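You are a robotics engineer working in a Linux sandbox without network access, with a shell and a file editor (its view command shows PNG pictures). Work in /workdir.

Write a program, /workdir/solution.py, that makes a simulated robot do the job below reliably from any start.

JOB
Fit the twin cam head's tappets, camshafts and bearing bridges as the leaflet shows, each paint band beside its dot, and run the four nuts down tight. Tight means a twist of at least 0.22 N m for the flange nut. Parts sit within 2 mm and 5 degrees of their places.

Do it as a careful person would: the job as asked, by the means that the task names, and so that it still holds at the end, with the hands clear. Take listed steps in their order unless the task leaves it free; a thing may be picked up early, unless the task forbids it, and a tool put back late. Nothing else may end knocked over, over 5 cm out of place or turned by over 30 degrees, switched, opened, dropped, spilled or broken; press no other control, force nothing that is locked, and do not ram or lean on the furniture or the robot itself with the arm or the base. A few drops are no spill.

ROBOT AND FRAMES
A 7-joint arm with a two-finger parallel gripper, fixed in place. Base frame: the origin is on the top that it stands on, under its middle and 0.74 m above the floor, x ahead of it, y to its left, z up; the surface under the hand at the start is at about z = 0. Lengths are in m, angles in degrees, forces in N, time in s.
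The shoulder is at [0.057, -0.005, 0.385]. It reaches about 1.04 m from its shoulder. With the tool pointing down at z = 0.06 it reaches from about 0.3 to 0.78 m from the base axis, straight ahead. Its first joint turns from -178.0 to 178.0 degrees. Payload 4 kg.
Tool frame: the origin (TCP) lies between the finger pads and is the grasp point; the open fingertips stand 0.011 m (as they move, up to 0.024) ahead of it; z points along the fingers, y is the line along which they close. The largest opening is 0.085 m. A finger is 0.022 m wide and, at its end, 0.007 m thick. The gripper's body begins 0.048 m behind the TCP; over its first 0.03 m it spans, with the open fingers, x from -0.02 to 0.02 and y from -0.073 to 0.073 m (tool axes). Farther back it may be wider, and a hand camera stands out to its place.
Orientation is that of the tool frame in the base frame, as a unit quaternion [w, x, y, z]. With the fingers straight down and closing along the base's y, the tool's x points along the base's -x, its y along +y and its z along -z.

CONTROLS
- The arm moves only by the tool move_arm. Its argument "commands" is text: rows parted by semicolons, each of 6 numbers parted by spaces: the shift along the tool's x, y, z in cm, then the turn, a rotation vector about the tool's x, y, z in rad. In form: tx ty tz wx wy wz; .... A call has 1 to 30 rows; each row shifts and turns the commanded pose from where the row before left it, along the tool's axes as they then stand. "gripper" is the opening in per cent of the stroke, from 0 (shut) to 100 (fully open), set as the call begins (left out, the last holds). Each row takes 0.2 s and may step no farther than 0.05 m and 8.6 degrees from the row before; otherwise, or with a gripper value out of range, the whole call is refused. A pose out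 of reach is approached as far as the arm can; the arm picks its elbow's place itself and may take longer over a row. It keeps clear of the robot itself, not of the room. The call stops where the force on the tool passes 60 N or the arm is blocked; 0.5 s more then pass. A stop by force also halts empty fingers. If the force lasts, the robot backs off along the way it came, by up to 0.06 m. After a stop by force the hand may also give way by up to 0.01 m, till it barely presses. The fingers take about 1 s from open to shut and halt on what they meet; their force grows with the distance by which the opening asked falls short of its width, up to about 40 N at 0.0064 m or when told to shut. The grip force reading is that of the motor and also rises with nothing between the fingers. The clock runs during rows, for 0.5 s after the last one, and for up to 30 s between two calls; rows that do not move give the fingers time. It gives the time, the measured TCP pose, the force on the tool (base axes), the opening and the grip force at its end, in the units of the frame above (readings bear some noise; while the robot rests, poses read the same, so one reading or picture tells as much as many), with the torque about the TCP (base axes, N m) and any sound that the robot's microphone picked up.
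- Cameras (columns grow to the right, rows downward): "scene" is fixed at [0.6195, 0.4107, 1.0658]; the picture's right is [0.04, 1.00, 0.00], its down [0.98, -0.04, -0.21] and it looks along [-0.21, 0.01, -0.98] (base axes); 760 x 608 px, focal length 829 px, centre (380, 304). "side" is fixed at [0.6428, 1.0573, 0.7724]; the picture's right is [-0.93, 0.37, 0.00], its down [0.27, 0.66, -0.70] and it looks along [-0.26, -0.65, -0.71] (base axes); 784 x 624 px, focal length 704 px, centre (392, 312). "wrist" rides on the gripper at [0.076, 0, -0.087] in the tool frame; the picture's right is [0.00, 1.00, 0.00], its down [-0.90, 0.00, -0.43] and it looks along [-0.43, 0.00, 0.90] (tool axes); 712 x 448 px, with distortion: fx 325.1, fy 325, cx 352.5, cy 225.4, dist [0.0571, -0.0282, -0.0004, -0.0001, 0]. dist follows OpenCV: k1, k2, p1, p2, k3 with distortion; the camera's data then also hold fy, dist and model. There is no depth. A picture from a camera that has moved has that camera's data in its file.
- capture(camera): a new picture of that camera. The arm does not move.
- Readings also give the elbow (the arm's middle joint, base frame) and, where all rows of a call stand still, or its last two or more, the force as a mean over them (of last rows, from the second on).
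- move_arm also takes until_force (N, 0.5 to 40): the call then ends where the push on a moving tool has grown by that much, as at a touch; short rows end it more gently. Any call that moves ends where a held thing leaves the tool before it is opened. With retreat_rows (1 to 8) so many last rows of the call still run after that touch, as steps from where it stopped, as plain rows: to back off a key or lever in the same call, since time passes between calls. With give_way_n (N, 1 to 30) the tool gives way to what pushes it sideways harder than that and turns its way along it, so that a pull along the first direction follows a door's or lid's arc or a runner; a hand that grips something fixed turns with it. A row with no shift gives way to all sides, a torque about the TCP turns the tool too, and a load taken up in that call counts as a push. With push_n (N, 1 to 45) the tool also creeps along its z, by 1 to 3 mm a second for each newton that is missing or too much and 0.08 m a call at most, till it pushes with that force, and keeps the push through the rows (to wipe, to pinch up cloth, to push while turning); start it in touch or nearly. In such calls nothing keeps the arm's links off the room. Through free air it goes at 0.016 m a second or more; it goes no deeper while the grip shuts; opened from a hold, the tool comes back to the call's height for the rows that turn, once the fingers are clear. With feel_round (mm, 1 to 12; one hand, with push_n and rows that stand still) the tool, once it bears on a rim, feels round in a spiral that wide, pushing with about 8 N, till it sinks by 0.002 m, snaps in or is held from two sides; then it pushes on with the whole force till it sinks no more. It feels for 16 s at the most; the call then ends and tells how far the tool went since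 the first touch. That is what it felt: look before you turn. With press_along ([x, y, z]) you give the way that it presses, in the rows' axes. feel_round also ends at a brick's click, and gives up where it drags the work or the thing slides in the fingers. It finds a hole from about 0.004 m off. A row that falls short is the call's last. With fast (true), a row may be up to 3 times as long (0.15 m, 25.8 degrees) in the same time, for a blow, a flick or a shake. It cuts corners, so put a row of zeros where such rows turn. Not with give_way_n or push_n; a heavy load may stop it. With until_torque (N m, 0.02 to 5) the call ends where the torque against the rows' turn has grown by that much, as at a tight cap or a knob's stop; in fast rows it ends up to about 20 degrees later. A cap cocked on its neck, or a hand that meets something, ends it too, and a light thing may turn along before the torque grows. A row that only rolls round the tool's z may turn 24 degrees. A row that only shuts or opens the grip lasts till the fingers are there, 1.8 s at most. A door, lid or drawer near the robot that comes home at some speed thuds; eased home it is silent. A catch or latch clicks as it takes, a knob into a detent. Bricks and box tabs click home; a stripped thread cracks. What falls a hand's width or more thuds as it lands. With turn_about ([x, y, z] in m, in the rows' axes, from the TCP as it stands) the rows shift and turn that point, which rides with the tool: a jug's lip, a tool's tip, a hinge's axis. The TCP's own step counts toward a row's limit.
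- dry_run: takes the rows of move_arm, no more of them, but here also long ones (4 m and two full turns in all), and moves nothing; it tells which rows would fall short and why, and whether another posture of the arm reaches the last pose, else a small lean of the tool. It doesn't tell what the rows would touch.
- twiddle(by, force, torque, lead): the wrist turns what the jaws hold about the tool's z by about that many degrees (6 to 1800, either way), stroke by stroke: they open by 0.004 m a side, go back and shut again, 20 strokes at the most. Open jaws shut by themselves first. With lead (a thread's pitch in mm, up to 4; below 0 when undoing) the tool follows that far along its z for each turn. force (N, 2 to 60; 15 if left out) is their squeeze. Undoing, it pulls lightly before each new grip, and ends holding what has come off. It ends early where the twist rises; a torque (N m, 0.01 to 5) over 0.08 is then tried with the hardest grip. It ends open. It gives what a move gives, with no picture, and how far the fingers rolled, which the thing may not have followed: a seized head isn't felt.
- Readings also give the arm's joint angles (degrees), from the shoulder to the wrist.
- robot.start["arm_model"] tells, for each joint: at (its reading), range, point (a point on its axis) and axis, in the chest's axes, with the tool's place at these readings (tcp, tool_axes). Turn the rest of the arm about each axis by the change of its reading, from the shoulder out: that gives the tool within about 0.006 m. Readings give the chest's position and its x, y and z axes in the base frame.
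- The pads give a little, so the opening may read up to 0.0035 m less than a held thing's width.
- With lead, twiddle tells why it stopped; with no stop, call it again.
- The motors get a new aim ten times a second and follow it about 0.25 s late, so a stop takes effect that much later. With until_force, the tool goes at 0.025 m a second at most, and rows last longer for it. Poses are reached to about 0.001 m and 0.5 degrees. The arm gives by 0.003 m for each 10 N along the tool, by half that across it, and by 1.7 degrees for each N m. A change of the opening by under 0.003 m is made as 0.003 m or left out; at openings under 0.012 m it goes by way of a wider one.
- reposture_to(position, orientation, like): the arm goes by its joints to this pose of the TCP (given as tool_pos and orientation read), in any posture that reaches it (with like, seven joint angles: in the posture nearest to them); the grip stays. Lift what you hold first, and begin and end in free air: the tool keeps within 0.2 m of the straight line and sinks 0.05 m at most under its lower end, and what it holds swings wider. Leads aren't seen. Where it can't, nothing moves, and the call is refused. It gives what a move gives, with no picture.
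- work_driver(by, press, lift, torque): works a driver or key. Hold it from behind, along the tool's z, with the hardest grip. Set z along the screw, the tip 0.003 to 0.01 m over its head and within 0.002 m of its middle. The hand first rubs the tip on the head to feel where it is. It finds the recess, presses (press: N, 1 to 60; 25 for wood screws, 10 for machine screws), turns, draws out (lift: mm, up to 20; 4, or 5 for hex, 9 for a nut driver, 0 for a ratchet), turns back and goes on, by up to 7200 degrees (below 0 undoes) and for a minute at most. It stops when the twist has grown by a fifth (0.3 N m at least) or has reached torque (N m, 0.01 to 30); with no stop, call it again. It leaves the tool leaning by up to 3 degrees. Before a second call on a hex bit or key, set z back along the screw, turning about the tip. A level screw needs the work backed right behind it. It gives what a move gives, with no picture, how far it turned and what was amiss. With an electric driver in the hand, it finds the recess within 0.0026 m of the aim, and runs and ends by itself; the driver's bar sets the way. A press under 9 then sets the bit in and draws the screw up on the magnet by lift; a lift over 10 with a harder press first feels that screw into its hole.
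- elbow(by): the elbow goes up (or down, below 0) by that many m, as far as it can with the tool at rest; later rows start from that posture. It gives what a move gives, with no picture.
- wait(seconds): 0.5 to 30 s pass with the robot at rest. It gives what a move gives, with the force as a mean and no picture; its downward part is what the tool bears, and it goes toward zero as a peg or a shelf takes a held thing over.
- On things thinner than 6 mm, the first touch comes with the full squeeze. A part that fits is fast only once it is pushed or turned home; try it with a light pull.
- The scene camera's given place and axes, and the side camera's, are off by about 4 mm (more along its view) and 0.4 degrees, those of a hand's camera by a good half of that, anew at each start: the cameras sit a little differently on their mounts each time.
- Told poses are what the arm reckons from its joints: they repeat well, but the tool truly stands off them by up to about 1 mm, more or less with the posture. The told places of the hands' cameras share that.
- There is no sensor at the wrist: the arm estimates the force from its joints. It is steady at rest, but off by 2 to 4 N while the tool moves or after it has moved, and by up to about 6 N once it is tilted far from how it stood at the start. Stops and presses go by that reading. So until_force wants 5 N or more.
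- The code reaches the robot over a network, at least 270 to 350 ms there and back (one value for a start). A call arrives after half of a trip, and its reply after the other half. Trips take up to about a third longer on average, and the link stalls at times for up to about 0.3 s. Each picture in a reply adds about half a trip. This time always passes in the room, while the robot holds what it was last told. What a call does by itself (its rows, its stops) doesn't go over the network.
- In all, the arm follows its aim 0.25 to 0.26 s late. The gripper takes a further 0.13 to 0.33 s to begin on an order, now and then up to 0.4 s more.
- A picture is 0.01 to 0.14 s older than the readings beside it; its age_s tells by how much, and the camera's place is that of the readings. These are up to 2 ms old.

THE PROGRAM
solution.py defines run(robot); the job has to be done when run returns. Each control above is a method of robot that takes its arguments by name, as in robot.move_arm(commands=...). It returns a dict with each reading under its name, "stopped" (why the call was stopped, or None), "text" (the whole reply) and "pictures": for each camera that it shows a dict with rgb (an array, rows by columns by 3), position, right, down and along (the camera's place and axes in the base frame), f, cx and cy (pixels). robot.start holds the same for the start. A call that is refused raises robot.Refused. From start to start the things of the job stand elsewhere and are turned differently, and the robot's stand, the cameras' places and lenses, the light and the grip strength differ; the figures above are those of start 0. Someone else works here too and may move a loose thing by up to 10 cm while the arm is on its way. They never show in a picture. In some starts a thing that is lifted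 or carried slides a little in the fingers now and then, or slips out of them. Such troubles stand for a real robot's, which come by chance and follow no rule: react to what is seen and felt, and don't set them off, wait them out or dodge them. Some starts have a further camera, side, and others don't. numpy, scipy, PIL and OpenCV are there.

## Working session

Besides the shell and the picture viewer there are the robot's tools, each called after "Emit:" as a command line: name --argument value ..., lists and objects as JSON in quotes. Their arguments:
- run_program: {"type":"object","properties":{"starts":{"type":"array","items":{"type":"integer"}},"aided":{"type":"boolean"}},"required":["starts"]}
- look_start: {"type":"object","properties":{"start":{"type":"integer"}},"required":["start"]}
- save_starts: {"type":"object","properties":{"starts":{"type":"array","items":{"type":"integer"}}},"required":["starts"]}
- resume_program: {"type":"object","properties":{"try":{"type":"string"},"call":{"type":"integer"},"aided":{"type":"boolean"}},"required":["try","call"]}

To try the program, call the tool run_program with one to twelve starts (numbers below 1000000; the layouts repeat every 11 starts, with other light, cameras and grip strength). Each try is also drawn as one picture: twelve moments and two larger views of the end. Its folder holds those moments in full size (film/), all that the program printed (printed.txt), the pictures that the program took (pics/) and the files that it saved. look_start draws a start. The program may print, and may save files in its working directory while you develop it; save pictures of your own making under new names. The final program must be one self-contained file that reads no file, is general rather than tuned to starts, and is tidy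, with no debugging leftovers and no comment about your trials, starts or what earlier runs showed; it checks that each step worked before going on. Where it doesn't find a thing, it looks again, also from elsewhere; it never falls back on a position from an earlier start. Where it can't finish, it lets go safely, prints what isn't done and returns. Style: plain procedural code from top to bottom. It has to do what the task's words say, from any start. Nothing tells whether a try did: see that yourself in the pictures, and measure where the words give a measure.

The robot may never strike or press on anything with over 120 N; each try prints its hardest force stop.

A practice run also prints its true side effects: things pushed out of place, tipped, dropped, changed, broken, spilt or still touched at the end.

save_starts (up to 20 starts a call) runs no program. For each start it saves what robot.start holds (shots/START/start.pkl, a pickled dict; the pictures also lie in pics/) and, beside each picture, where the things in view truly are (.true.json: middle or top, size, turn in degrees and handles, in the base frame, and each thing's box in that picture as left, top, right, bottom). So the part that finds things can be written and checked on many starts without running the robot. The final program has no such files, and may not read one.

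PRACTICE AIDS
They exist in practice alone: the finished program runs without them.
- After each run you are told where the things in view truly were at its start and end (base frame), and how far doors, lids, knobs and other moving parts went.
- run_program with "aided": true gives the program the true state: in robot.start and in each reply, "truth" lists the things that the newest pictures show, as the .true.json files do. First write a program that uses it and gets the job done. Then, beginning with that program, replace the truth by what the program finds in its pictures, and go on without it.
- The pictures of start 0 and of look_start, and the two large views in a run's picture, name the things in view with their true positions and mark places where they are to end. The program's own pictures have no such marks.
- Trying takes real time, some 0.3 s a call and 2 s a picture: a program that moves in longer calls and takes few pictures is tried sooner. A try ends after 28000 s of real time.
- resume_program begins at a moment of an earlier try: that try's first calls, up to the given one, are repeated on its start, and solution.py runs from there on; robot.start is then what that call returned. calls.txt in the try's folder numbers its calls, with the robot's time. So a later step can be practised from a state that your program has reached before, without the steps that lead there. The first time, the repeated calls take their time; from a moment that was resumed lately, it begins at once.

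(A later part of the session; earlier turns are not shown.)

```bash
cd /workdir && ls && ls runs && wc -l src/*.py && cat src/p1.py
```

```text
dev
pics
runs
shots
solution.py
src
start0
w
002_start2
003_start0
004_start0
005_start0
006_start0
007_start0
008_start0
009_start0
010_start11
011_start0
012_start0
012_start2
013_start0
013_start2
014_start0
014_start2
014_start6
014_start9
015_start0
015_start2
015_start7
015_start9
016_start1
016_start10
016_start13
016_start18
016_start3
016_start4
016_start5
016_start8
  363 src/p1.py
  421 src/p2.py
  404 src/p3.py
 1188 total
"""Fit the twin cam head's tappets, camshafts, bearing bridges and nuts.

Lengths are in metres and angles in radians. A pose is a pair (position, 3 x 3 axes).
"""
from collections import namedtuple
from types import SimpleNamespace

import cv2
import numpy as np
from scipy.ndimage import gaussian_filter1d
from scipy.spatial.transform import Rotation

DEG = np.pi / 180
UP = np.array([0.0, 0.0, 1.0])
EYE = np.eye(3)

# The arm and the hand.
SHOULDER = np.array([0.06, 0.0, 0.385])
WRIST_TO_TCP = 0.3095
WRIST_REACH = (0.255, 0.722)
CAMERA = np.array([0.0756, 0.0, -0.0859])
SIGHT = np.array([-0.26, 0.0, 0.966])
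STROKE = 0.0852
ROLL = 170 * DEG
RELEASE = 0.0045
TRAVEL = 0.17

# The head, in its own frame: the blue dot lies towards +y and the sprockets go towards +x.
FACE = 0.062
BORES = (-0.075, -0.0342, 0.0342, 0.075)
CAM_LINE = 0.028
SADDLE = 0.086
PEDESTAL = 0.1025
STUD_LINE = 0.0473
STUD_TOP = 0.115
TAPPET_TOP = 0.070
BRIDGE_TOP = 0.104
NUT_HEIGHT = 0.008
NUT_TOP = BRIDGE_TOP + NUT_HEIGHT
LEAD_IN = 0.003
PITCH = 0.00125
TIGHT = 0.22

# The parts. The origin is the middle of the top face, or of a camshaft's paint band, and x runs
# along a part, so that the jaws close along y. rest: the origin's height on a tray; bite: how far
# the fingertips reach below the origin; play: what the jaws open beyond the width; entry: how far
# the part slides in to its place; slack: how far short of its place it may be let go.
Part = namedtuple('Part', 'shape tray width rest bite play entry slack')
PARTS = {
    'inlet tappet': Part('tappet', 'blue', 0.028, 0.029, 0.0065, 0.009, 0.016, 0.004),
    'exhaust tappet': Part('tappet', 'blue', 0.024, 0.029, 0.0065, 0.009, 0.016, 0.004),
    'inlet camshaft': Part('camshaft', 'green', 0.020, 0.032, 0.007, 0.008, 0.014, 0.0025),
    'exhaust camshaft': Part('camshaft', 'green', 0.020, 0.032, 0.007, 0.008, 0.014, 0.0025),
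    'bridge': Part('bridge', 'green', 0.016, 0.023, 0.008, 0.008, 0.029, 0.003),
    'nut': Part('nut', 'blue', 0.013, 0.019, 0.0052, 0.008, 0.003, 0.0018),
}

arm = SimpleNamespace()
world = SimpleNamespace()


# ---------------------------------------------------------------- geometry

def vec(*values):
    return np.array(values, float)


def norm(v):
    return np.linalg.norm(v, axis=-1)


def unit(v):
    return v / np.maximum(norm(v), 1e-12)[..., None]


def wrap(angle, period=2 * np.pi):
    return (angle + period / 2) % period - period / 2


def turned(rotation_vector):
    return Rotation.from_rotvec(rotation_vector).as_matrix()


def turn_of(axes):
    return Rotation.from_matrix(axes).as_rotvec()


def spin(yaw):
    return turned(UP * yaw)


def heading(direction):
    return np.arctan2(direction[1], direction[0])


def compose(a, b):
    return a[0] + a[1] @ b[0], a[1] @ b[1]


def inverse(pose):
    return -pose[1].T @ pose[0], pose[1].T


def raised(pose, by):
    return pose[0] + UP * by, pose[1]


def spun(pose, yaw):
    return pose[0], pose[1] @ spin(yaw)


def at_height(pose, z):
    return raised(pose, z - pose[0][2])


def attitude(yaw, lean=(0.0, 0.0)):
    """Tool axes with the camera's side towards yaw and the fingers down, swung that way and to its left by lean."""
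    return spin(yaw) @ turned([lean[1], -lean[0], 0.0]) @ np.diag([1.0, -1.0, -1.0])


def yaw_and_lean(axes):
    lean = unit(axes[:2, 2]) * np.arccos(np.clip(-axes[2, 2], -1, 1))
    yaw = heading(turned([-lean[1], lean[0], 0.0]) @ axes[:, 0])
    return yaw, lean @ spin(yaw)[:2, :2]


def wrist_of(pose):
    return pose[0] - WRIST_TO_TCP * pose[1][:, 2] - SHOULDER


def in_reach(pose):
    return WRIST_REACH[0] < norm(wrist_of(pose)) < WRIST_REACH[1]


def drawn_in(pose):
    """The pose shifted towards the base as far as it takes to bring it within reach."""
    wrist = wrist_of(pose)
    excess = norm(wrist[:2]) - np.sqrt((WRIST_REACH[1] + 0.008) ** 2 - wrist[2] ** 2)
    return pose[0] - max(excess, 0) * unit(wrist * [1, 1, 0]), pose[1]


def roll_of(pose):
    """The tool's yaw counted from the arm's own plane."""
    return wrap(yaw_and_lean(pose[1])[0] - heading(wrist_of(pose)))


def tip_length(gap):
    """How far the fingertips stand ahead of the TCP at this opening."""
    return np.sqrt(0.0571 ** 2 - (gap / 2 - 0.0049) ** 2) - 0.0331


def box(pose, x, y, z):
    """A box with these ranges in the frame of pose, as its own pose and its half sizes."""
    low, high = np.array([x, y, z], float).T
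    return compose(pose, ((low + high) / 2, EYE)), np.abs(high - low) / 2


def finger_boxes(tool, gap):
    tip, inner = tip_length(gap), gap / 2
    boxes = []
    for side in (-1, 1):
        for half, y, z in ((0.011, (inner, inner + 0.007), (tip - 0.038, tip)),
                           (0.009, (inner + 0.006, inner + 0.0135), (tip - 0.04, tip - 0.006)),
                           (0.014, (inner + 0.002, inner + 0.018), (tip - 0.05, tip - 0.036)),
                           (0.018, (inner + 0.004, inner + 0.033), (tip - 0.062, tip - 0.043)),
                           (0.019, (inner / 2, inner / 2 + 0.052), (-0.06, tip - 0.06))):
            boxes.append(box(tool, (-half, half), side * vec(*y), z))
    return boxes


def hand_boxes(tool, gap):
    return finger_boxes(tool, gap) + [
        box(tool, (-0.02, 0.02), (-0.072, 0.072), (-0.1, -0.05)),
        box(tool, (-0.056, 0.1), (-0.02, 0.02), (-0.17, -0.082)),
        box(tool, (-0.038, 0.038), (-0.038, 0.038), (-0.3, -0.096))]


def part_boxes(kind, pose):
    shape, half = PARTS[kind].shape, PARTS[kind].width / 2
    if shape == 'tappet':
        return [box(spun(pose, yaw * DEG), (-0.87 * half, 0.87 * half), (-0.5 * half, 0.5 * half), (-0.024, 0))
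                for yaw in (0, 60, 120)]
    if shape == 'nut':
        return [box(pose, (-0.008, 0.008), (-0.008, 0.008), (-NUT_HEIGHT, 0))]
    if shape == 'bridge':
        return [box(pose, (-0.056, 0.056), (-half, half), (-0.018, 0))]
    lobes = [box(pose, (x - 0.006, x + 0.006), np.sign(x) * vec(-0.015, 0.022), (-0.015, 0.015)) for x in BORES]
    return lobes + [box(pose, (-0.112, 0.121), (-half, half), (-half, half)),
                    box(pose, (0.121, 0.128), (-0.023, 0.023), (-0.012, 0.012)),
                    box(pose, (0.121, 0.128), (-0.012, 0.012), (-0.0235, 0.0235))]


def deck_boxes(head):
    """What stands on the head's face: pedestals, studs and the parts fitted so far."""
    boxes = []
    for x in (-PEDESTAL, PEDESTAL):
        boxes.append(box(head, (x - 0.008, x + 0.008), (-0.056, 0.056), (FACE, SADDLE)))
        boxes += [box(head, (x - 0.004, x + 0.004), (y - 0.004, y + 0.004), (SADDLE, STUD_TOP))
                  for y in (-STUD_LINE, STUD_LINE)]
    for kind, place in world.fitted:
        boxes += part_boxes(kind, compose(head, place))
    return boxes


def held_boxes(tool):
    return part_boxes(world.kind, compose(tool, world.held)) if world.held else []


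def head_boxes():
    return deck_boxes(world.head) + [box(world.head, (-0.12, 0.12), (-0.065, 0.065), (0, FACE))]


def top_points(boxes):
    """Points that cover the tops of the boxes, with a second layer a little further down."""
    points = []
    for (centre, axes), half in boxes:
        xs, ys = (np.linspace(-h, h, 2 + int(h / 0.003)) for h in half[:2])
        grid = np.stack(np.meshgrid(xs, ys, [half[2], max(half[2] - 0.012, 0)]), -1)
        points.append(centre + grid.reshape(-1, 3) @ axes.T)
    return np.vstack(points)


def clearance(tool, gap, points):
    """The least distance between the hand and the points."""
    points = points[norm(points - tool[0]) < 0.17]
    if not len(points):
        return 0.1
    return min(norm(np.maximum(np.abs((points - centre) @ axes) - half, 0)).min()
               for (centre, axes), half in hand_boxes(tool, gap))


# ---------------------------------------------------------------- moving

def take_reading(reply):
    w, x, y, z = reply['orientation']
    arm.pose = vec(*reply['tool_pos']) - arm.bias, Rotation.from_quat([x, y, z, w]).as_matrix()
    arm.gap = reply['finger_gap']
    arm.force = vec(*reply['wrist_force'])
    arm.twist = reply['torque'][2]
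    arm.last_joint = reply['joint angles'][6] * DEG
    return reply


def reset_aim():
    """Rows start from the commanded pose, which is not told: begin estimating it anew."""
    arm.aim = arm.pose
    arm.doubt = np.diag([0.0015] * 3 + [0.3 * DEG] * 3) ** 2


def refine_aim():
    """One Kalman step of the commanded pose from the pose at which the tool stands in free air."""
    miss = np.r_[arm.pose[0] - arm.aim[0], turn_of(arm.pose[1] @ arm.aim[1].T)]
    if norm(miss[:3]) > 0.006 or norm(miss[3:]) > 2 * DEG:
        reset_aim()
        return
    noise = np.diag([0.0003] * 3 + [0.15 * DEG] * 3) ** 2
    gain = arm.doubt @ np.linalg.inv(arm.doubt + noise)
    step = gain @ miss
    arm.aim = arm.aim[0] + step[:3], turned(step[3:]) @ arm.aim[1]
    arm.doubt = arm.doubt - gain @ arm.doubt + np.diag([0.00018] * 3 + [0.02 * DEG] * 3) ** 2


def wrist_roll():
    """The roll of the commanded pose; the last joint tells which way round the wrist is wound."""
    return arm.last_joint + wrap(roll_of(arm.aim) - arm.last_joint)


def path_through(goals, step, turn):
    """Poses from the commanded pose through the goals; the wrist turns the way its joint allows."""
    here, roll, poses = arm.aim, wrist_roll(), []
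    for goal in goals:
        (yaw, lean), (_, new_lean) = yaw_and_lean(here[1]), yaw_and_lean(goal[1])
        new_roll = roll + wrap(roll_of(goal) - roll)
        if abs(new_roll) > 185 * DEG and abs(new_roll) > abs(roll) + 5 * DEG:
            new_roll = wrap(new_roll)
        sweep = new_roll - roll + wrap(heading(wrist_of(goal)) - heading(wrist_of(here)))
        count = int(max(norm(goal[0] - here[0]) / step, np.hypot(sweep, norm(new_lean - lean)) / turn)) + 1
        shares = list(np.arange(1, count + 1) / count)
        if 0.012 < norm(goal[0] - here[0]) / count < 0.05:
            shares.insert(-1, 1 - 0.2 / count)
        poses += [drawn_in((here[0] + s * (goal[0] - here[0]), attitude(yaw + s * sweep, lean + s * (new_lean - lean))))
                  for s in shares]
        here, roll = goal, new_roll
    return poses


def rows_of(poses):
    rows = []
    for a, b in zip([arm.aim] + poses, poses):
        shift, axes = compose(inverse(a), b)
        rows.append(' '.join('%.6f' % v for v in np.r_[100 * shift, turn_of(axes)]))
    return '; '.join(rows)


def feasible(*goals):
    rows = rows_of(path_through(goals, 0.5, 70 * DEG))
    return 'would fall short' not in arm.robot.dry_run(commands=rows)['text']


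def follow(poses, gap=None, **options):
    """Run the rows through these poses. Returns why the arm stopped early, or None."""
    if gap is not None:
        options['gripper'] = float(np.clip(100 * gap / STROKE, 0, 100))
    for first in range(0, len(poses), 30):
        start, batch = arm.aim, poses[first:first + 30]
        reply = take_reading(arm.robot.move_arm(commands=rows_of(batch), **options))
        options.pop('gripper', None)
        arm.aim = batch[-1]
        way = arm.aim[0] - start[0]
        drift = np.eye(6)
        drift[:3, 3:] = np.cross(way, EYE)
        arm.doubt = drift @ arm.doubt @ drift.T
        if 'until_force' in options and reply['stopped'] and 'as was asked' in reply['stopped']:
            line = unit(way)
            arm.aim = start[0] + line * ((arm.pose[0] - start[0]) @ line), arm.aim[1]
            arm.doubt[:3, :3] += np.outer(line, line) * 0.0015 ** 2 + EYE * 0.0003 ** 2
            return reply['stopped']
        if reply['stopped'] or 'out of reach' in reply['text']:
            reset_aim()
            return reply['stopped'] or 'out of reach'
        if 'push_n' in options or norm(arm.pose[0] - arm.aim[0]) > 0.012:
            reset_aim()
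    return None


def move(*goals, step=0.04, **options):
    return follow(path_through(goals, step, 8 * DEG), **options)


def lower_to(goal, force=7):
    """Go to the goal slowly, up to the first touch. Returns the height that is left."""
    move(goal, step=0.004, until_force=force)
    return arm.pose[0][2] - goal[0][2]


def feel_in(goal):
    """Rub what is held round on the rim that it bears on, till it sinks in. Returns the height that is left."""
    follow([arm.aim] * 2, push_n=10, feel_round=3, press_along=list(-arm.aim[1][2]))
    return arm.pose[0][2] - goal[0][2]


def set_jaws(gap):
    follow([arm.aim], gap=gap)


def roll_by(angle, lift, **options):
    """Shift up or down by lift, then turn about the tool's own axis, anticlockwise as seen from above."""
    start, count = raised(arm.aim, lift), int(abs(angle) / (15 * DEG)) + 1
    return follow([spun(start, -angle * k / count) for k in range(count + 1)], **options)


def aloft(pose):
    """The pose lifted clear of everything on the table."""
    return at_height(pose, max(pose[0][2], TRAVEL))


def travel(goal, **options):
    """Straight up and across above everything, to the goal. Tells whether the hand got there."""
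    for _ in range(3):
        rise = [aloft(arm.aim)] if arm.aim[0][2] < TRAVEL - 0.005 else []
        if not move(*rise, goal, **options) and norm(arm.pose[0] - goal[0]) < 0.01:
            return True
    return False
```

```bash
cd /workdir && cat src/p2.py
```

```text
# ---------------------------------------------------------------- seeing

def told_pose(picture):
    u, _, v = np.linalg.svd(np.array([picture['right'], picture['down'], picture['along']], float).T)
    return vec(*picture['position']), u @ v


def camera_of(picture, on_hand):
    cam = SimpleNamespace(
        image=picture['rgb'].astype(np.float32), told=told_pose(picture),
        focus=vec(picture['f'], picture.get('fy', picture['f'])), centre=vec(picture['cx'], picture['cy']),
        dist=picture.get('dist', np.zeros(5)), on_hand=on_hand, tool=arm.pose)
    if on_hand:
        cam.image *= world.balance
        cam.image = masked(cam, finger_boxes(arm.pose, arm.gap), 0.0015)
    return cam


def snapshot(name='wrist'):
    """A new picture. The hand camera's told place is also the steadiest reading of the tool's pose."""
    picture = arm.robot.capture(camera=name)['pictures'][name]
    if name == 'wrist':
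        pose = compose(told_pose(picture), inverse(arm.camera))
        arm.bias += 0.15 * (arm.pose[0] - pose[0])
        arm.pose = pose
        refine_aim()
    return camera_of(picture, name == 'wrist')


def eye_of(cam):
    return compose(cam.told, world.mount) if cam.on_hand else cam.told


def project(cam, points):
    position, axes = eye_of(cam)
    local = (points - position) @ axes
    x, y = np.moveaxis(local[..., :2] / np.maximum(local[..., 2:], 0.005), -1, 0)
    k1, k2, p1, p2, k3 = cam.dist
    r = np.minimum(x * x + y * y, 2.0)
    gain = 1 + r * (k1 + r * (k2 + r * k3))
    bent = np.stack([x * gain + 2 * p1 * x * y + p2 * (r + 2 * x * x),
                     y * gain + 2 * p2 * x * y + p1 * (r + 2 * y * y)], -1)
    return np.clip(bent * cam.focus + cam.centre, -5000, 5000)


def masked(cam, boxes, margin=0.001):
    """The camera's image with NaN wherever it shows one of the boxes."""
    corners = np.stack(np.meshgrid(*[[-1, 1]] * 3), -1).reshape(-1, 3)
    mask = np.zeros(cam.image.shape[:2], np.uint8)
    for (centre, axes), half in boxes:
        outline = project(cam, centre + (corners * (half + margin)) @ axes.T)
        cv2.fillConvexPoly(mask, cv2.convexHull(outline.round().astype(np.int32)), 1)
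    return np.where(mask[..., None] > 0, np.float32('nan'), cam.image)


def without(cam, boxes):
    return SimpleNamespace(**{**vars(cam), 'image': masked(cam, boxes)})


def colours(cam, points):
    pixels = project(cam, points).astype(np.float32).reshape(-1, points.shape[-2], 2)
    values = cv2.remap(cam.image, pixels[..., 0], pixels[..., 1], cv2.INTER_LINEAR,
                       borderMode=cv2.BORDER_CONSTANT, borderValue=(np.nan,) * 3)
    return values.reshape(points.shape)


def tinge(rgb, name):
    """How blue, red, green or yellow the colours are, whatever their brightness."""
    r, g, b = np.moveaxis(rgb, -1, 0)
    lead = {'blue': np.minimum(b - r, 2.5 * (b - g)), 'red': r - np.maximum(g, b), 'green': g - np.maximum(r, 0.85 * b),
            'yellow': np.minimum(r, 1.15 * g) - b}[name]
    return lead / (r + g + b + 30)


def mean_colour(cam, points):
    values = colours(cam, points)
    values = values[np.isfinite(values[:, 0])]
    return np.median(values, 0) if len(values) > len(points) / 3 else np.full(3, np.nan)


def around(centre, radius, count=16):
    angles = np.arange(count) * 2 * np.pi / count
    return centre + radius * np.c_[np.cos(angles), np.sin(angles), 0 * angles]


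# An outline is an array of rows: a point, its normal, its tangent, and the colour step that is
# expected along the normal (zeros where any step will do).
ANY, LIGHTER = vec(0, 0, 0), vec(0.58, 0.58, 0.58)
LESS = {'blue': vec(0.75, 0.1, -0.65), 'red': vec(-0.7, 0.55, 0.45)}


def contour(points, normals, tangents, step=ANY):
    return np.stack(np.broadcast_arrays(points, normals, tangents, step), 1)


def circle(centre, radius, count, step=ANY):
    normals = around(0 * UP, 1.0, count)
    return contour(centre + radius * normals, normals, np.cross(UP, normals), step)


def segment(a, b, count):
    tangent = unit(b - a)
    return contour(np.linspace(a, b, count), np.cross(tangent, UP), tangent)


def band_colour(kind):
    return 'blue' if kind.startswith('inlet') else 'red'


def is_fitted(x, y):
    return any(norm(place[0][:2] - (x, y)) < 0.002 for _, place in world.fitted)


def head_outline(eye):
    """The head's holes, dots, stud ends and flanks as they show from eye, in the head's frame."""
    pieces = [circle(vec(x, 0, FACE), 0.009, 24, LIGHTER) for x in (-0.0545, 0.0545)]
    for side, colour, bore in ((1, 'blue', 0.01425), (-1, 'red', 0.0122)):
        y = side * CAM_LINE
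        pieces.append(circle(vec(-0.012, side * 0.052, FACE), 0.0054, 24, LESS[colour]))
        pieces += [circle(vec(x, side * 0.052, FACE), 0.0044, 20, LIGHTER) for x in (-0.084, 0.084)]
        pieces += [circle(vec(x, y, TAPPET_TOP), bore - 0.0004, 24) if is_fitted(x, y)
                   else circle(vec(x, y, FACE), bore, 24, LIGHTER) for x in BORES]
        pieces += [circle(vec(x, side * STUD_LINE, STUD_TOP), 0.0039, 16) for x in (-PEDESTAL, PEDESTAL)]
        if side * eye[1] < 0.035:
            pieces.append(segment(vec(-0.09, side * 0.0625, FACE), vec(0.09, side * 0.0625, FACE), 24))
    return np.vstack(pieces)


def camshaft_outline(kind, eye):
    """The shaft's flanks and the band's ends as they show from eye, in the shaft's frame."""
    along, paint = vec(1, 0, 0), LESS[band_colour(kind)]
    facing = unit(eye * [0, 1, 1])
    flank = np.cross(facing, along)
    bulge = 0.01 ** 2 / norm(eye[1:])
    pieces = []
    for side in (-1, 1):
        for a, b, radius in ((0, 0.012, 0.0101), (0.015, 0.026, 0.01), (0.044, 0.065, 0.01), (0.096, 0.11, 0.011)):
            xs = np.arange(a + 0.001, b, 0.002 if radius == 0.01 else 0.001)
            axis = np.outer(np.r_[-xs, xs], along)
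            pieces.append(contour(axis + side * radius * flank + bulge * facing, side * flank, along))
        angles = np.linspace(-0.9, 0.9, 14)[:, None]
        radial = np.cos(angles) * facing + np.sin(angles) * flank
        pieces.append(contour(side * 0.013 * along + 0.01 * radial, side * along, np.cross(along, radial), paint))
    return np.vstack(pieces)


def hidden(eye, points, boxes):
    """Which of the points have one of the boxes between them and the eye."""
    rays = eye - points
    blocked = np.zeros(len(points), bool)
    for (centre, axes), half in boxes:
        start, way = (points + 0.002 * unit(rays) - centre) @ axes, rays @ axes + 1e-12
        one, other = (-half - start) / way, (half - start) / way
        blocked |= np.maximum(np.minimum(one, other).max(1), 0) < np.minimum(np.maximum(one, other).min(1), 1)
    return blocked


def outline_of(kind, pose, cam):
    """The edges that the camera should see on a thing at this pose, in the base frame."""
    shape = 'head' if kind == 'head' else PARTS[kind].shape
    eye = compose(inverse(pose), eye_of(cam))[0]
    if shape == 'head':
        rows = head_outline(eye)
        boxes = deck_boxes((0 * UP, EYE)) + held_boxes(compose(inverse(pose), cam.tool))
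        rows = rows[~hidden(eye, rows[:, 0], boxes)]
    elif shape == 'tappet':
        rows = circle(0 * UP, PARTS[kind].width / 2 - 0.0002, 48)
    elif shape == 'nut':
        corners = around(0 * UP, 0.0075, 6)
        rows = np.vstack([circle(0 * UP, 0.0042, 24)] + [
            segment(0.8 * a + 0.2 * b, 0.2 * a + 0.8 * b, 5) for a, b in zip(corners, np.roll(corners, -1, 0))])
    elif shape == 'bridge':
        rows = np.vstack([piece for side in (-1, 1) for piece in (
            circle(vec(side * STUD_LINE, 0, 0), 0.0042, 24),
            segment(side * vec(-0.05, -0.008, 0), side * vec(0.05, -0.008, 0), 30))])
    else:
        rows = camshaft_outline(kind, eye)
    rows[:, :3] = rows[:, :3] @ pose[1].T
    rows[:, 0] += pose[0]
    return rows


def find_edges(cam, rows, span):
    """Search along each normal for its edge.

    Returns the points whose search lay in view, how far off their edges are (in pixels, NaN where
    there is none), and by how many pixels a shift of the point along each axis would move the edge.
    """
    points, normals, tangents, steps = np.moveaxis(rows, 1, 0)
    rays = points - eye_of(cam)[0]
    across = unit(np.cross(tangents, rays))
    slope = np.sum(across * normals, 1)
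    lever = across * (np.sign(slope) * cam.focus[0] / norm(rays))[:, None]
    offsets = np.linspace(-span, span, 21)
    pixels = np.abs(slope) * cam.focus[0] / norm(rays)
    values = colours(cam, points[:, None] + normals[:, None] * offsets[:, None])
    seen = np.isfinite(values).all((1, 2)) & (np.abs(slope) > 0.3)
    if not seen.any():
        return points[seen], np.zeros(0), lever[seen]
    values, steps, pixels = values[seen], steps[seen], pixels[seen]
    spacing = pixels * span / 10
    change = gaussian_filter1d(values, max(0.7 / np.median(spacing), 0.7), axis=1, order=1, mode='nearest')
    strength = np.where(norm(steps)[:, None] > 0, np.sum(change * steps[:, None], 2), norm(change))
    best = np.argmax(strength * (1 - 0.4 * (offsets / span) ** 2), 1)
    index = np.clip(best, 1, 19)
    before, peak, after = (strength[np.arange(len(index)), index + k] for k in (-1, 0, 1))
    place = index - 10 + np.clip(0.5 * (before - after) / np.minimum(before - 2 * peak + after, -1e-6), -2, 2)
    found = (best > 1) & (best < 19) & (peak / spacing > 4)
    return points[seen], np.where(found, place * spacing, np.nan), lever[seen]


def robust_solve(matrix, misses, limit, prior, offset):
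    """Least squares with Tukey's weights; prior and offset hold the unknowns near their first guess."""
    matrix, misses = matrix[np.isfinite(misses)], misses[np.isfinite(misses)]
    step = np.zeros(len(prior))
    for width in limit * vec(3, 2, 1.4, 1, 1):
        weights = np.maximum(1 - ((misses - matrix @ step) / width) ** 2, 0) ** 2
        normal = matrix.T @ (matrix * weights[:, None]) + np.diag(prior ** -2.0)
        step = np.linalg.solve(normal, matrix.T @ (weights * misses) - offset / prior ** 2)
    return step, np.linalg.inv(normal)


def freedom(x=0.0, y=0.0, z=0.0, roll=0.0, pitch=0.0, yaw=0.0):
    return np.maximum(vec(x, y, z, roll, pitch, yaw), 1e-7)


FLAT = freedom(x=0.01, y=0.01, yaw=0.1)


def fit(kind, pose, cams, free=FLAT, spans=(0.004, 0.002, 0.0012), frame=None):
    """Pull a thing's outline onto the edges in the pictures, as far as free allows along frame's axes."""
    frame = pose[1] if frame is None else frame
    total = np.zeros(6)
    for span in spans:
        found = [find_edges(cam, outline_of(kind, pose, cam), span) for cam in cams]
        points, misses, levers = (np.concatenate(column) for column in zip(*found))
        matrix = np.c_[levers @ frame, np.cross(points - pose[0], levers) @ frame]
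        step, spread = robust_solve(matrix, misses, max(600 * span, 1.2), free, total)
        pose = pose[0] + frame @ step[:3], turned(frame @ step[3:]) @ pose[1]
        total += step
    agree = np.abs(np.nan_to_num(misses, nan=9) - matrix @ step) < 1.0
    return SimpleNamespace(kind=kind, pose=pose, shift=total, spread=np.sqrt(np.diag(spread)), count=agree.sum(),
                           share=agree.sum() / max(len(agree), 1), match=edge_match(kind, pose, cams[-1]))


def calibrate(head, cams):
    """Refine the hand camera's mounting and the head's pose together, from views turned differently."""
    prior = np.r_[0.01, 0.01, 0.1, 0.003, 0.003, 0.007, [0.4 * DEG] * 3]
    total = np.zeros(9)
    for span in (0.007, 0.005, 0.003, 0.002, 0.0015, 0.0012):
        rows, misses = [], []
        for cam in cams:
            points, miss, levers = find_edges(cam, outline_of('head', head, cam), span)
            eye, axes = eye_of(cam)
            rows.append(np.c_[levers[:, :2], np.cross(points - head[0], levers)[:, 2],
                              -levers @ axes, -np.cross(points - eye, levers) @ axes])
            misses.append(miss)
        step, _ = robust_solve(np.vstack(rows), np.concatenate(misses), max(900 * span, 1.2), prior, total)
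        head = head[0] + vec(*step[:2], 0), head[1] @ spin(step[2])
        world.mount = compose(world.mount, (step[3:6], turned(step[6:])))
        total += step
    return head


def plan_view(cam, centre, half, cell):
    """The picture as it would look from straight above the level of centre, and each cell's place."""
    steps = np.arange(-half, half, cell)
    places = centre + np.stack(np.meshgrid(steps, steps, [0.0]), -1)[:, :, 0]
    return colours(cam, places), places


def peaks(score, least, apart, most):
    """Indices of the highest local maxima of a score map."""
    score = np.nan_to_num(score).astype(np.float32)
    size = 2 * int(apart) + 1
    rows, columns = np.nonzero((score >= cv2.dilate(score, np.ones((size, size), np.uint8))) & (score > least))
    order = np.argsort(-score[rows, columns])[:most]
    return list(zip(rows[order], columns[order]))


def paint_spots(flat, places, colour, radius, least, most=10):
    """The middles of patches of this colour and size that stand out from what is around them."""
    cell = places[0, 1, 0] - places[0, 0, 0]
    amount = np.nan_to_num(tinge(flat, colour)).astype(np.float32)
    score = cv2.GaussianBlur(amount, None, 0.55 * radius / cell) - cv2.GaussianBlur(amount, None, 1.6 * radius / cell)
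    return [places[index] for index in peaks(score, least, radius / cell, most)]


def round_spots(flat, places, radius, least, most):
    """The middles of circles of this radius, from the directions of the edges around them."""
    cell = places[0, 1, 0] - places[0, 0, 0]
    smooth = cv2.GaussianBlur(flat, None, 0.8)
    slope = (cv2.Sobel(smooth, -1, 1, 0) + 1j * cv2.Sobel(smooth, -1, 0, 1)) / 8
    field = np.nan_to_num((slope ** 2).sum(2) / ((np.abs(slope) ** 2).sum(2) + 3.0 ** 2))
    steps = np.arange(-int(radius / cell) - 3, int(radius / cell) + 4)
    grid = steps + 1j * steps[:, None]
    ring = np.exp(-0.5 * ((np.abs(grid) - radius / cell) / 0.7) ** 2)
    kernel = ring * np.exp(2j * np.angle(grid)) / ring.sum()
    score = sum(cv2.filter2D(side(field).astype(np.float32), -1, side(kernel)) for side in (np.real, np.imag))
    return [places[index] for index in peaks(score, least, radius / cell / 2, most)]


def edge_match(kind, pose, cam, width=0.0009):
    """How well the picture's colour steps line up with the outline at this pose, from 0 to 1."""
    points, normals, tangents, _ = np.moveaxis(outline_of(kind, pose, cam), 1, 0)
    a, b, c, d = colours(cam, points + width * np.stack([normals, -normals, tangents, -tangents]))
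    across, along = norm(a - b), norm(c - d)
    scores = np.maximum(across - along, 0) / (across + 15)
    return np.nansum(scores) / max(np.isfinite(scores).sum(), 24)


def head_in(cam, centre, half):
    """The head's pose from its two dots and its holes, or None."""
    flat, places = plan_view(cam, vec(*centre[:2], FACE), half, 0.001 if half < 0.35 else 0.002)
    best = None
    reds = paint_spots(flat, places, 'red', 0.0055, 0.03, 30)
    for blue in paint_spots(flat, places, 'blue', 0.0055, 0.03, 40):
        for red in reds:
            if abs(norm(blue - red) - 0.104) < 0.008:
                axes = spin(heading(blue - red) - np.pi / 2)
                pose = (blue + red) / 2 - axes @ vec(-0.012, 0, FACE), axes
                found = fit('head', pose, [cam], freedom(x=0.01, y=0.01, z=0.008, yaw=0.1), (0.005, 0.004, 0.003, 0.002))
                if found.count > 50 and found.match > 0.4 and (best is None or found.count > best.count):
                    best = found
    return best and at_height(best.pose, 0)


def tray_in(cam, colour):
    """The middle of the tray of this colour, from a picture of the whole table, or None."""
    flat, places = plan_view(cam, vec(0.3, 0.15, 0.006), 0.8, 0.004)
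    mask = (tinge(flat, colour) > (0.14 if colour == 'blue' else 0.07)) & (norm(places - SHOULDER * [1, 1, 0]) < 0.98)
    mask = cv2.morphologyEx(mask.astype(np.uint8), cv2.MORPH_CLOSE, np.ones((9, 9), np.uint8))
    best, middle = 0.012, None
    for patch in cv2.findContours(mask, cv2.RETR_EXTERNAL, cv2.CHAIN_APPROX_SIMPLE)[0]:
        (column, row), sides, _ = cv2.minAreaRect(patch)
        area = cv2.contourArea(patch) * 0.004 ** 2
        if area > best and max(sides) * 0.004 < 0.33 and min(sides) * 0.004 > 0.09:
            best, middle = area, places[0, 0] + 0.004 * vec(column, row, 0)
    return middle


def guesses_in(cam, kind, centre, half):
    """Rough poses at which the picture may show a part of this kind."""
    part = PARTS[kind]
    cell = np.clip(0.8 * norm(eye_of(cam)[0] - centre) / cam.focus[0], 0.0005, 0.001)
    proud = 0.008 * UP * (part.shape == 'camshaft')
    flat, places = plan_view(cam, centre + proud, half, cell)
    if part.shape == 'tappet':
        return [(p, EYE) for p in round_spots(flat, places, part.width / 2, 0.35, 14)]
    if part.shape == 'bridge':
        holes = round_spots(flat, places, 0.0043, 0.35, 24)
        return [((a + b) / 2, spin(heading(a - b))) for k, a in enumerate(holes) for b in holes[:k]
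                if abs(norm(a - b) - 2 * STUD_LINE) < 0.005]
    if part.shape == 'nut':
        spots = [p for p in round_spots(flat, places, 0.0043, 0.25, 24)
                 if tinge(mean_colour(cam, around(p, 0.0055)), 'yellow') > 0.03]
        yaws = np.arange(0, 60, 6) * DEG
    else:
        spots = [p - proud for p in paint_spots(flat, places, band_colour(kind), 0.012, 0.08, 4)]
        yaws = np.arange(0, 180, 2) * DEG
    return [max(((p, spin(yaw)) for yaw in yaws), key=lambda pose: edge_match(kind, pose, cam)) for p in spots]


def looks_like(kind, pose, cam):
    """Whether the colours at this pose are those of the part."""
    shape = PARTS[kind].shape
    if shape == 'nut':
        return tinge(mean_colour(cam, around(pose[0], 0.0056)), 'yellow') > 0.02
    if shape == 'camshaft':
        band, bare = (mean_colour(cam, pose[0] + 0.009 * UP + np.outer(xs, pose[1][:, 0]))
                      for xs in (np.linspace(-0.01, 0.01, 9), vec(-24, -21, -18, 18, 21, 24) / 1000))
        return tinge(band, band_colour(kind)) > 0.12 > tinge(bare, band_colour(kind))
    top = mean_colour(cam, around(pose[0], 0.005 if shape == 'bridge' else 0.008))
    grey = tinge(top, 'blue') < 0.17 and tinge(top, 'green') < 0.08 and tinge(top, 'yellow') < 0.1
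    return grey and (kind == 'exhaust tappet' or top.mean() > 70)


def convincing(thing, cam):
    least = 0.33 if PARTS[thing.kind].shape == 'camshaft' else 0.52
    return thing.count > 24 and thing.share > 0.65 and thing.match > least and looks_like(thing.kind, thing.pose, cam)


def sprocket_first(pose, cam):
    """The camshaft's pose with x towards its black sprocket, or None if its ends are not in view."""
    disc = vec(0.122, 0, 0) + around(0 * UP, 0.018, 24)[:, [2, 0, 1]]
    poses = [spun(pose, yaw) for yaw in (0, np.pi)]
    shades = [colours(cam, p + disc[disc[:, 2] > 0] @ axes.T).max(1) for p, axes in poses]
    if min(np.isfinite(shade).sum() for shade in shades) < 6:
        return None
    one, other = (np.nanmedian(shade) for shade in shades)
    return poses[int(other < one)] if min(one, other) < 0.75 * max(one, other) else None


def parts_in(cam, kind, centre, half):
    """The parts of this kind that lie within half of centre, at its height."""
    found = [fit(kind, pose, [cam], spans=(0.005, 0.003, 0.002, 0.0015))
             for pose in guesses_in(cam, kind, centre, half)]
    kept = []
    for thing in sorted(found, key=lambda thing: -thing.match):
        if convincing(thing, cam) and all(norm(thing.pose[0] - other.pose[0]) > 0.014 for other in kept):
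            if PARTS[kind].shape == 'camshaft':
                thing.pose = sprocket_first(thing.pose, cam)
            if thing.pose:
                kept.append(thing)
    return kept


def driver_in(cam, centre, half):
    """Boxes around the red handle of the nut driver, which stands tall among the parts."""
    flat, places = plan_view(cam, vec(*centre[:2], 0.1), half, 0.002)
    mask = (tinge(flat, 'red') > 0.2).astype(np.uint8)
    boxes = []
    for patch in cv2.findContours(mask, cv2.RETR_EXTERNAL, cv2.CHAIN_APPROX_SIMPLE)[0]:
        (column, row), sides, angle = cv2.minAreaRect(patch)
        if 0.045 < max(sides) * 0.002 < 0.12 and min(sides) * 0.002 > 0.008:
            pose = places[0, 0] + 0.002 * vec(column, row, 0), spin((angle + 90 * (sides[1] > sides[0])) * DEG)
            boxes += [box(pose, (-0.05, 0.05), (-0.011, 0.011), (-0.015, 0.01)),
                      box(pose, (-0.013, 0.013), (-0.013, 0.013), (-0.1, -0.065))]
    return boxes
```

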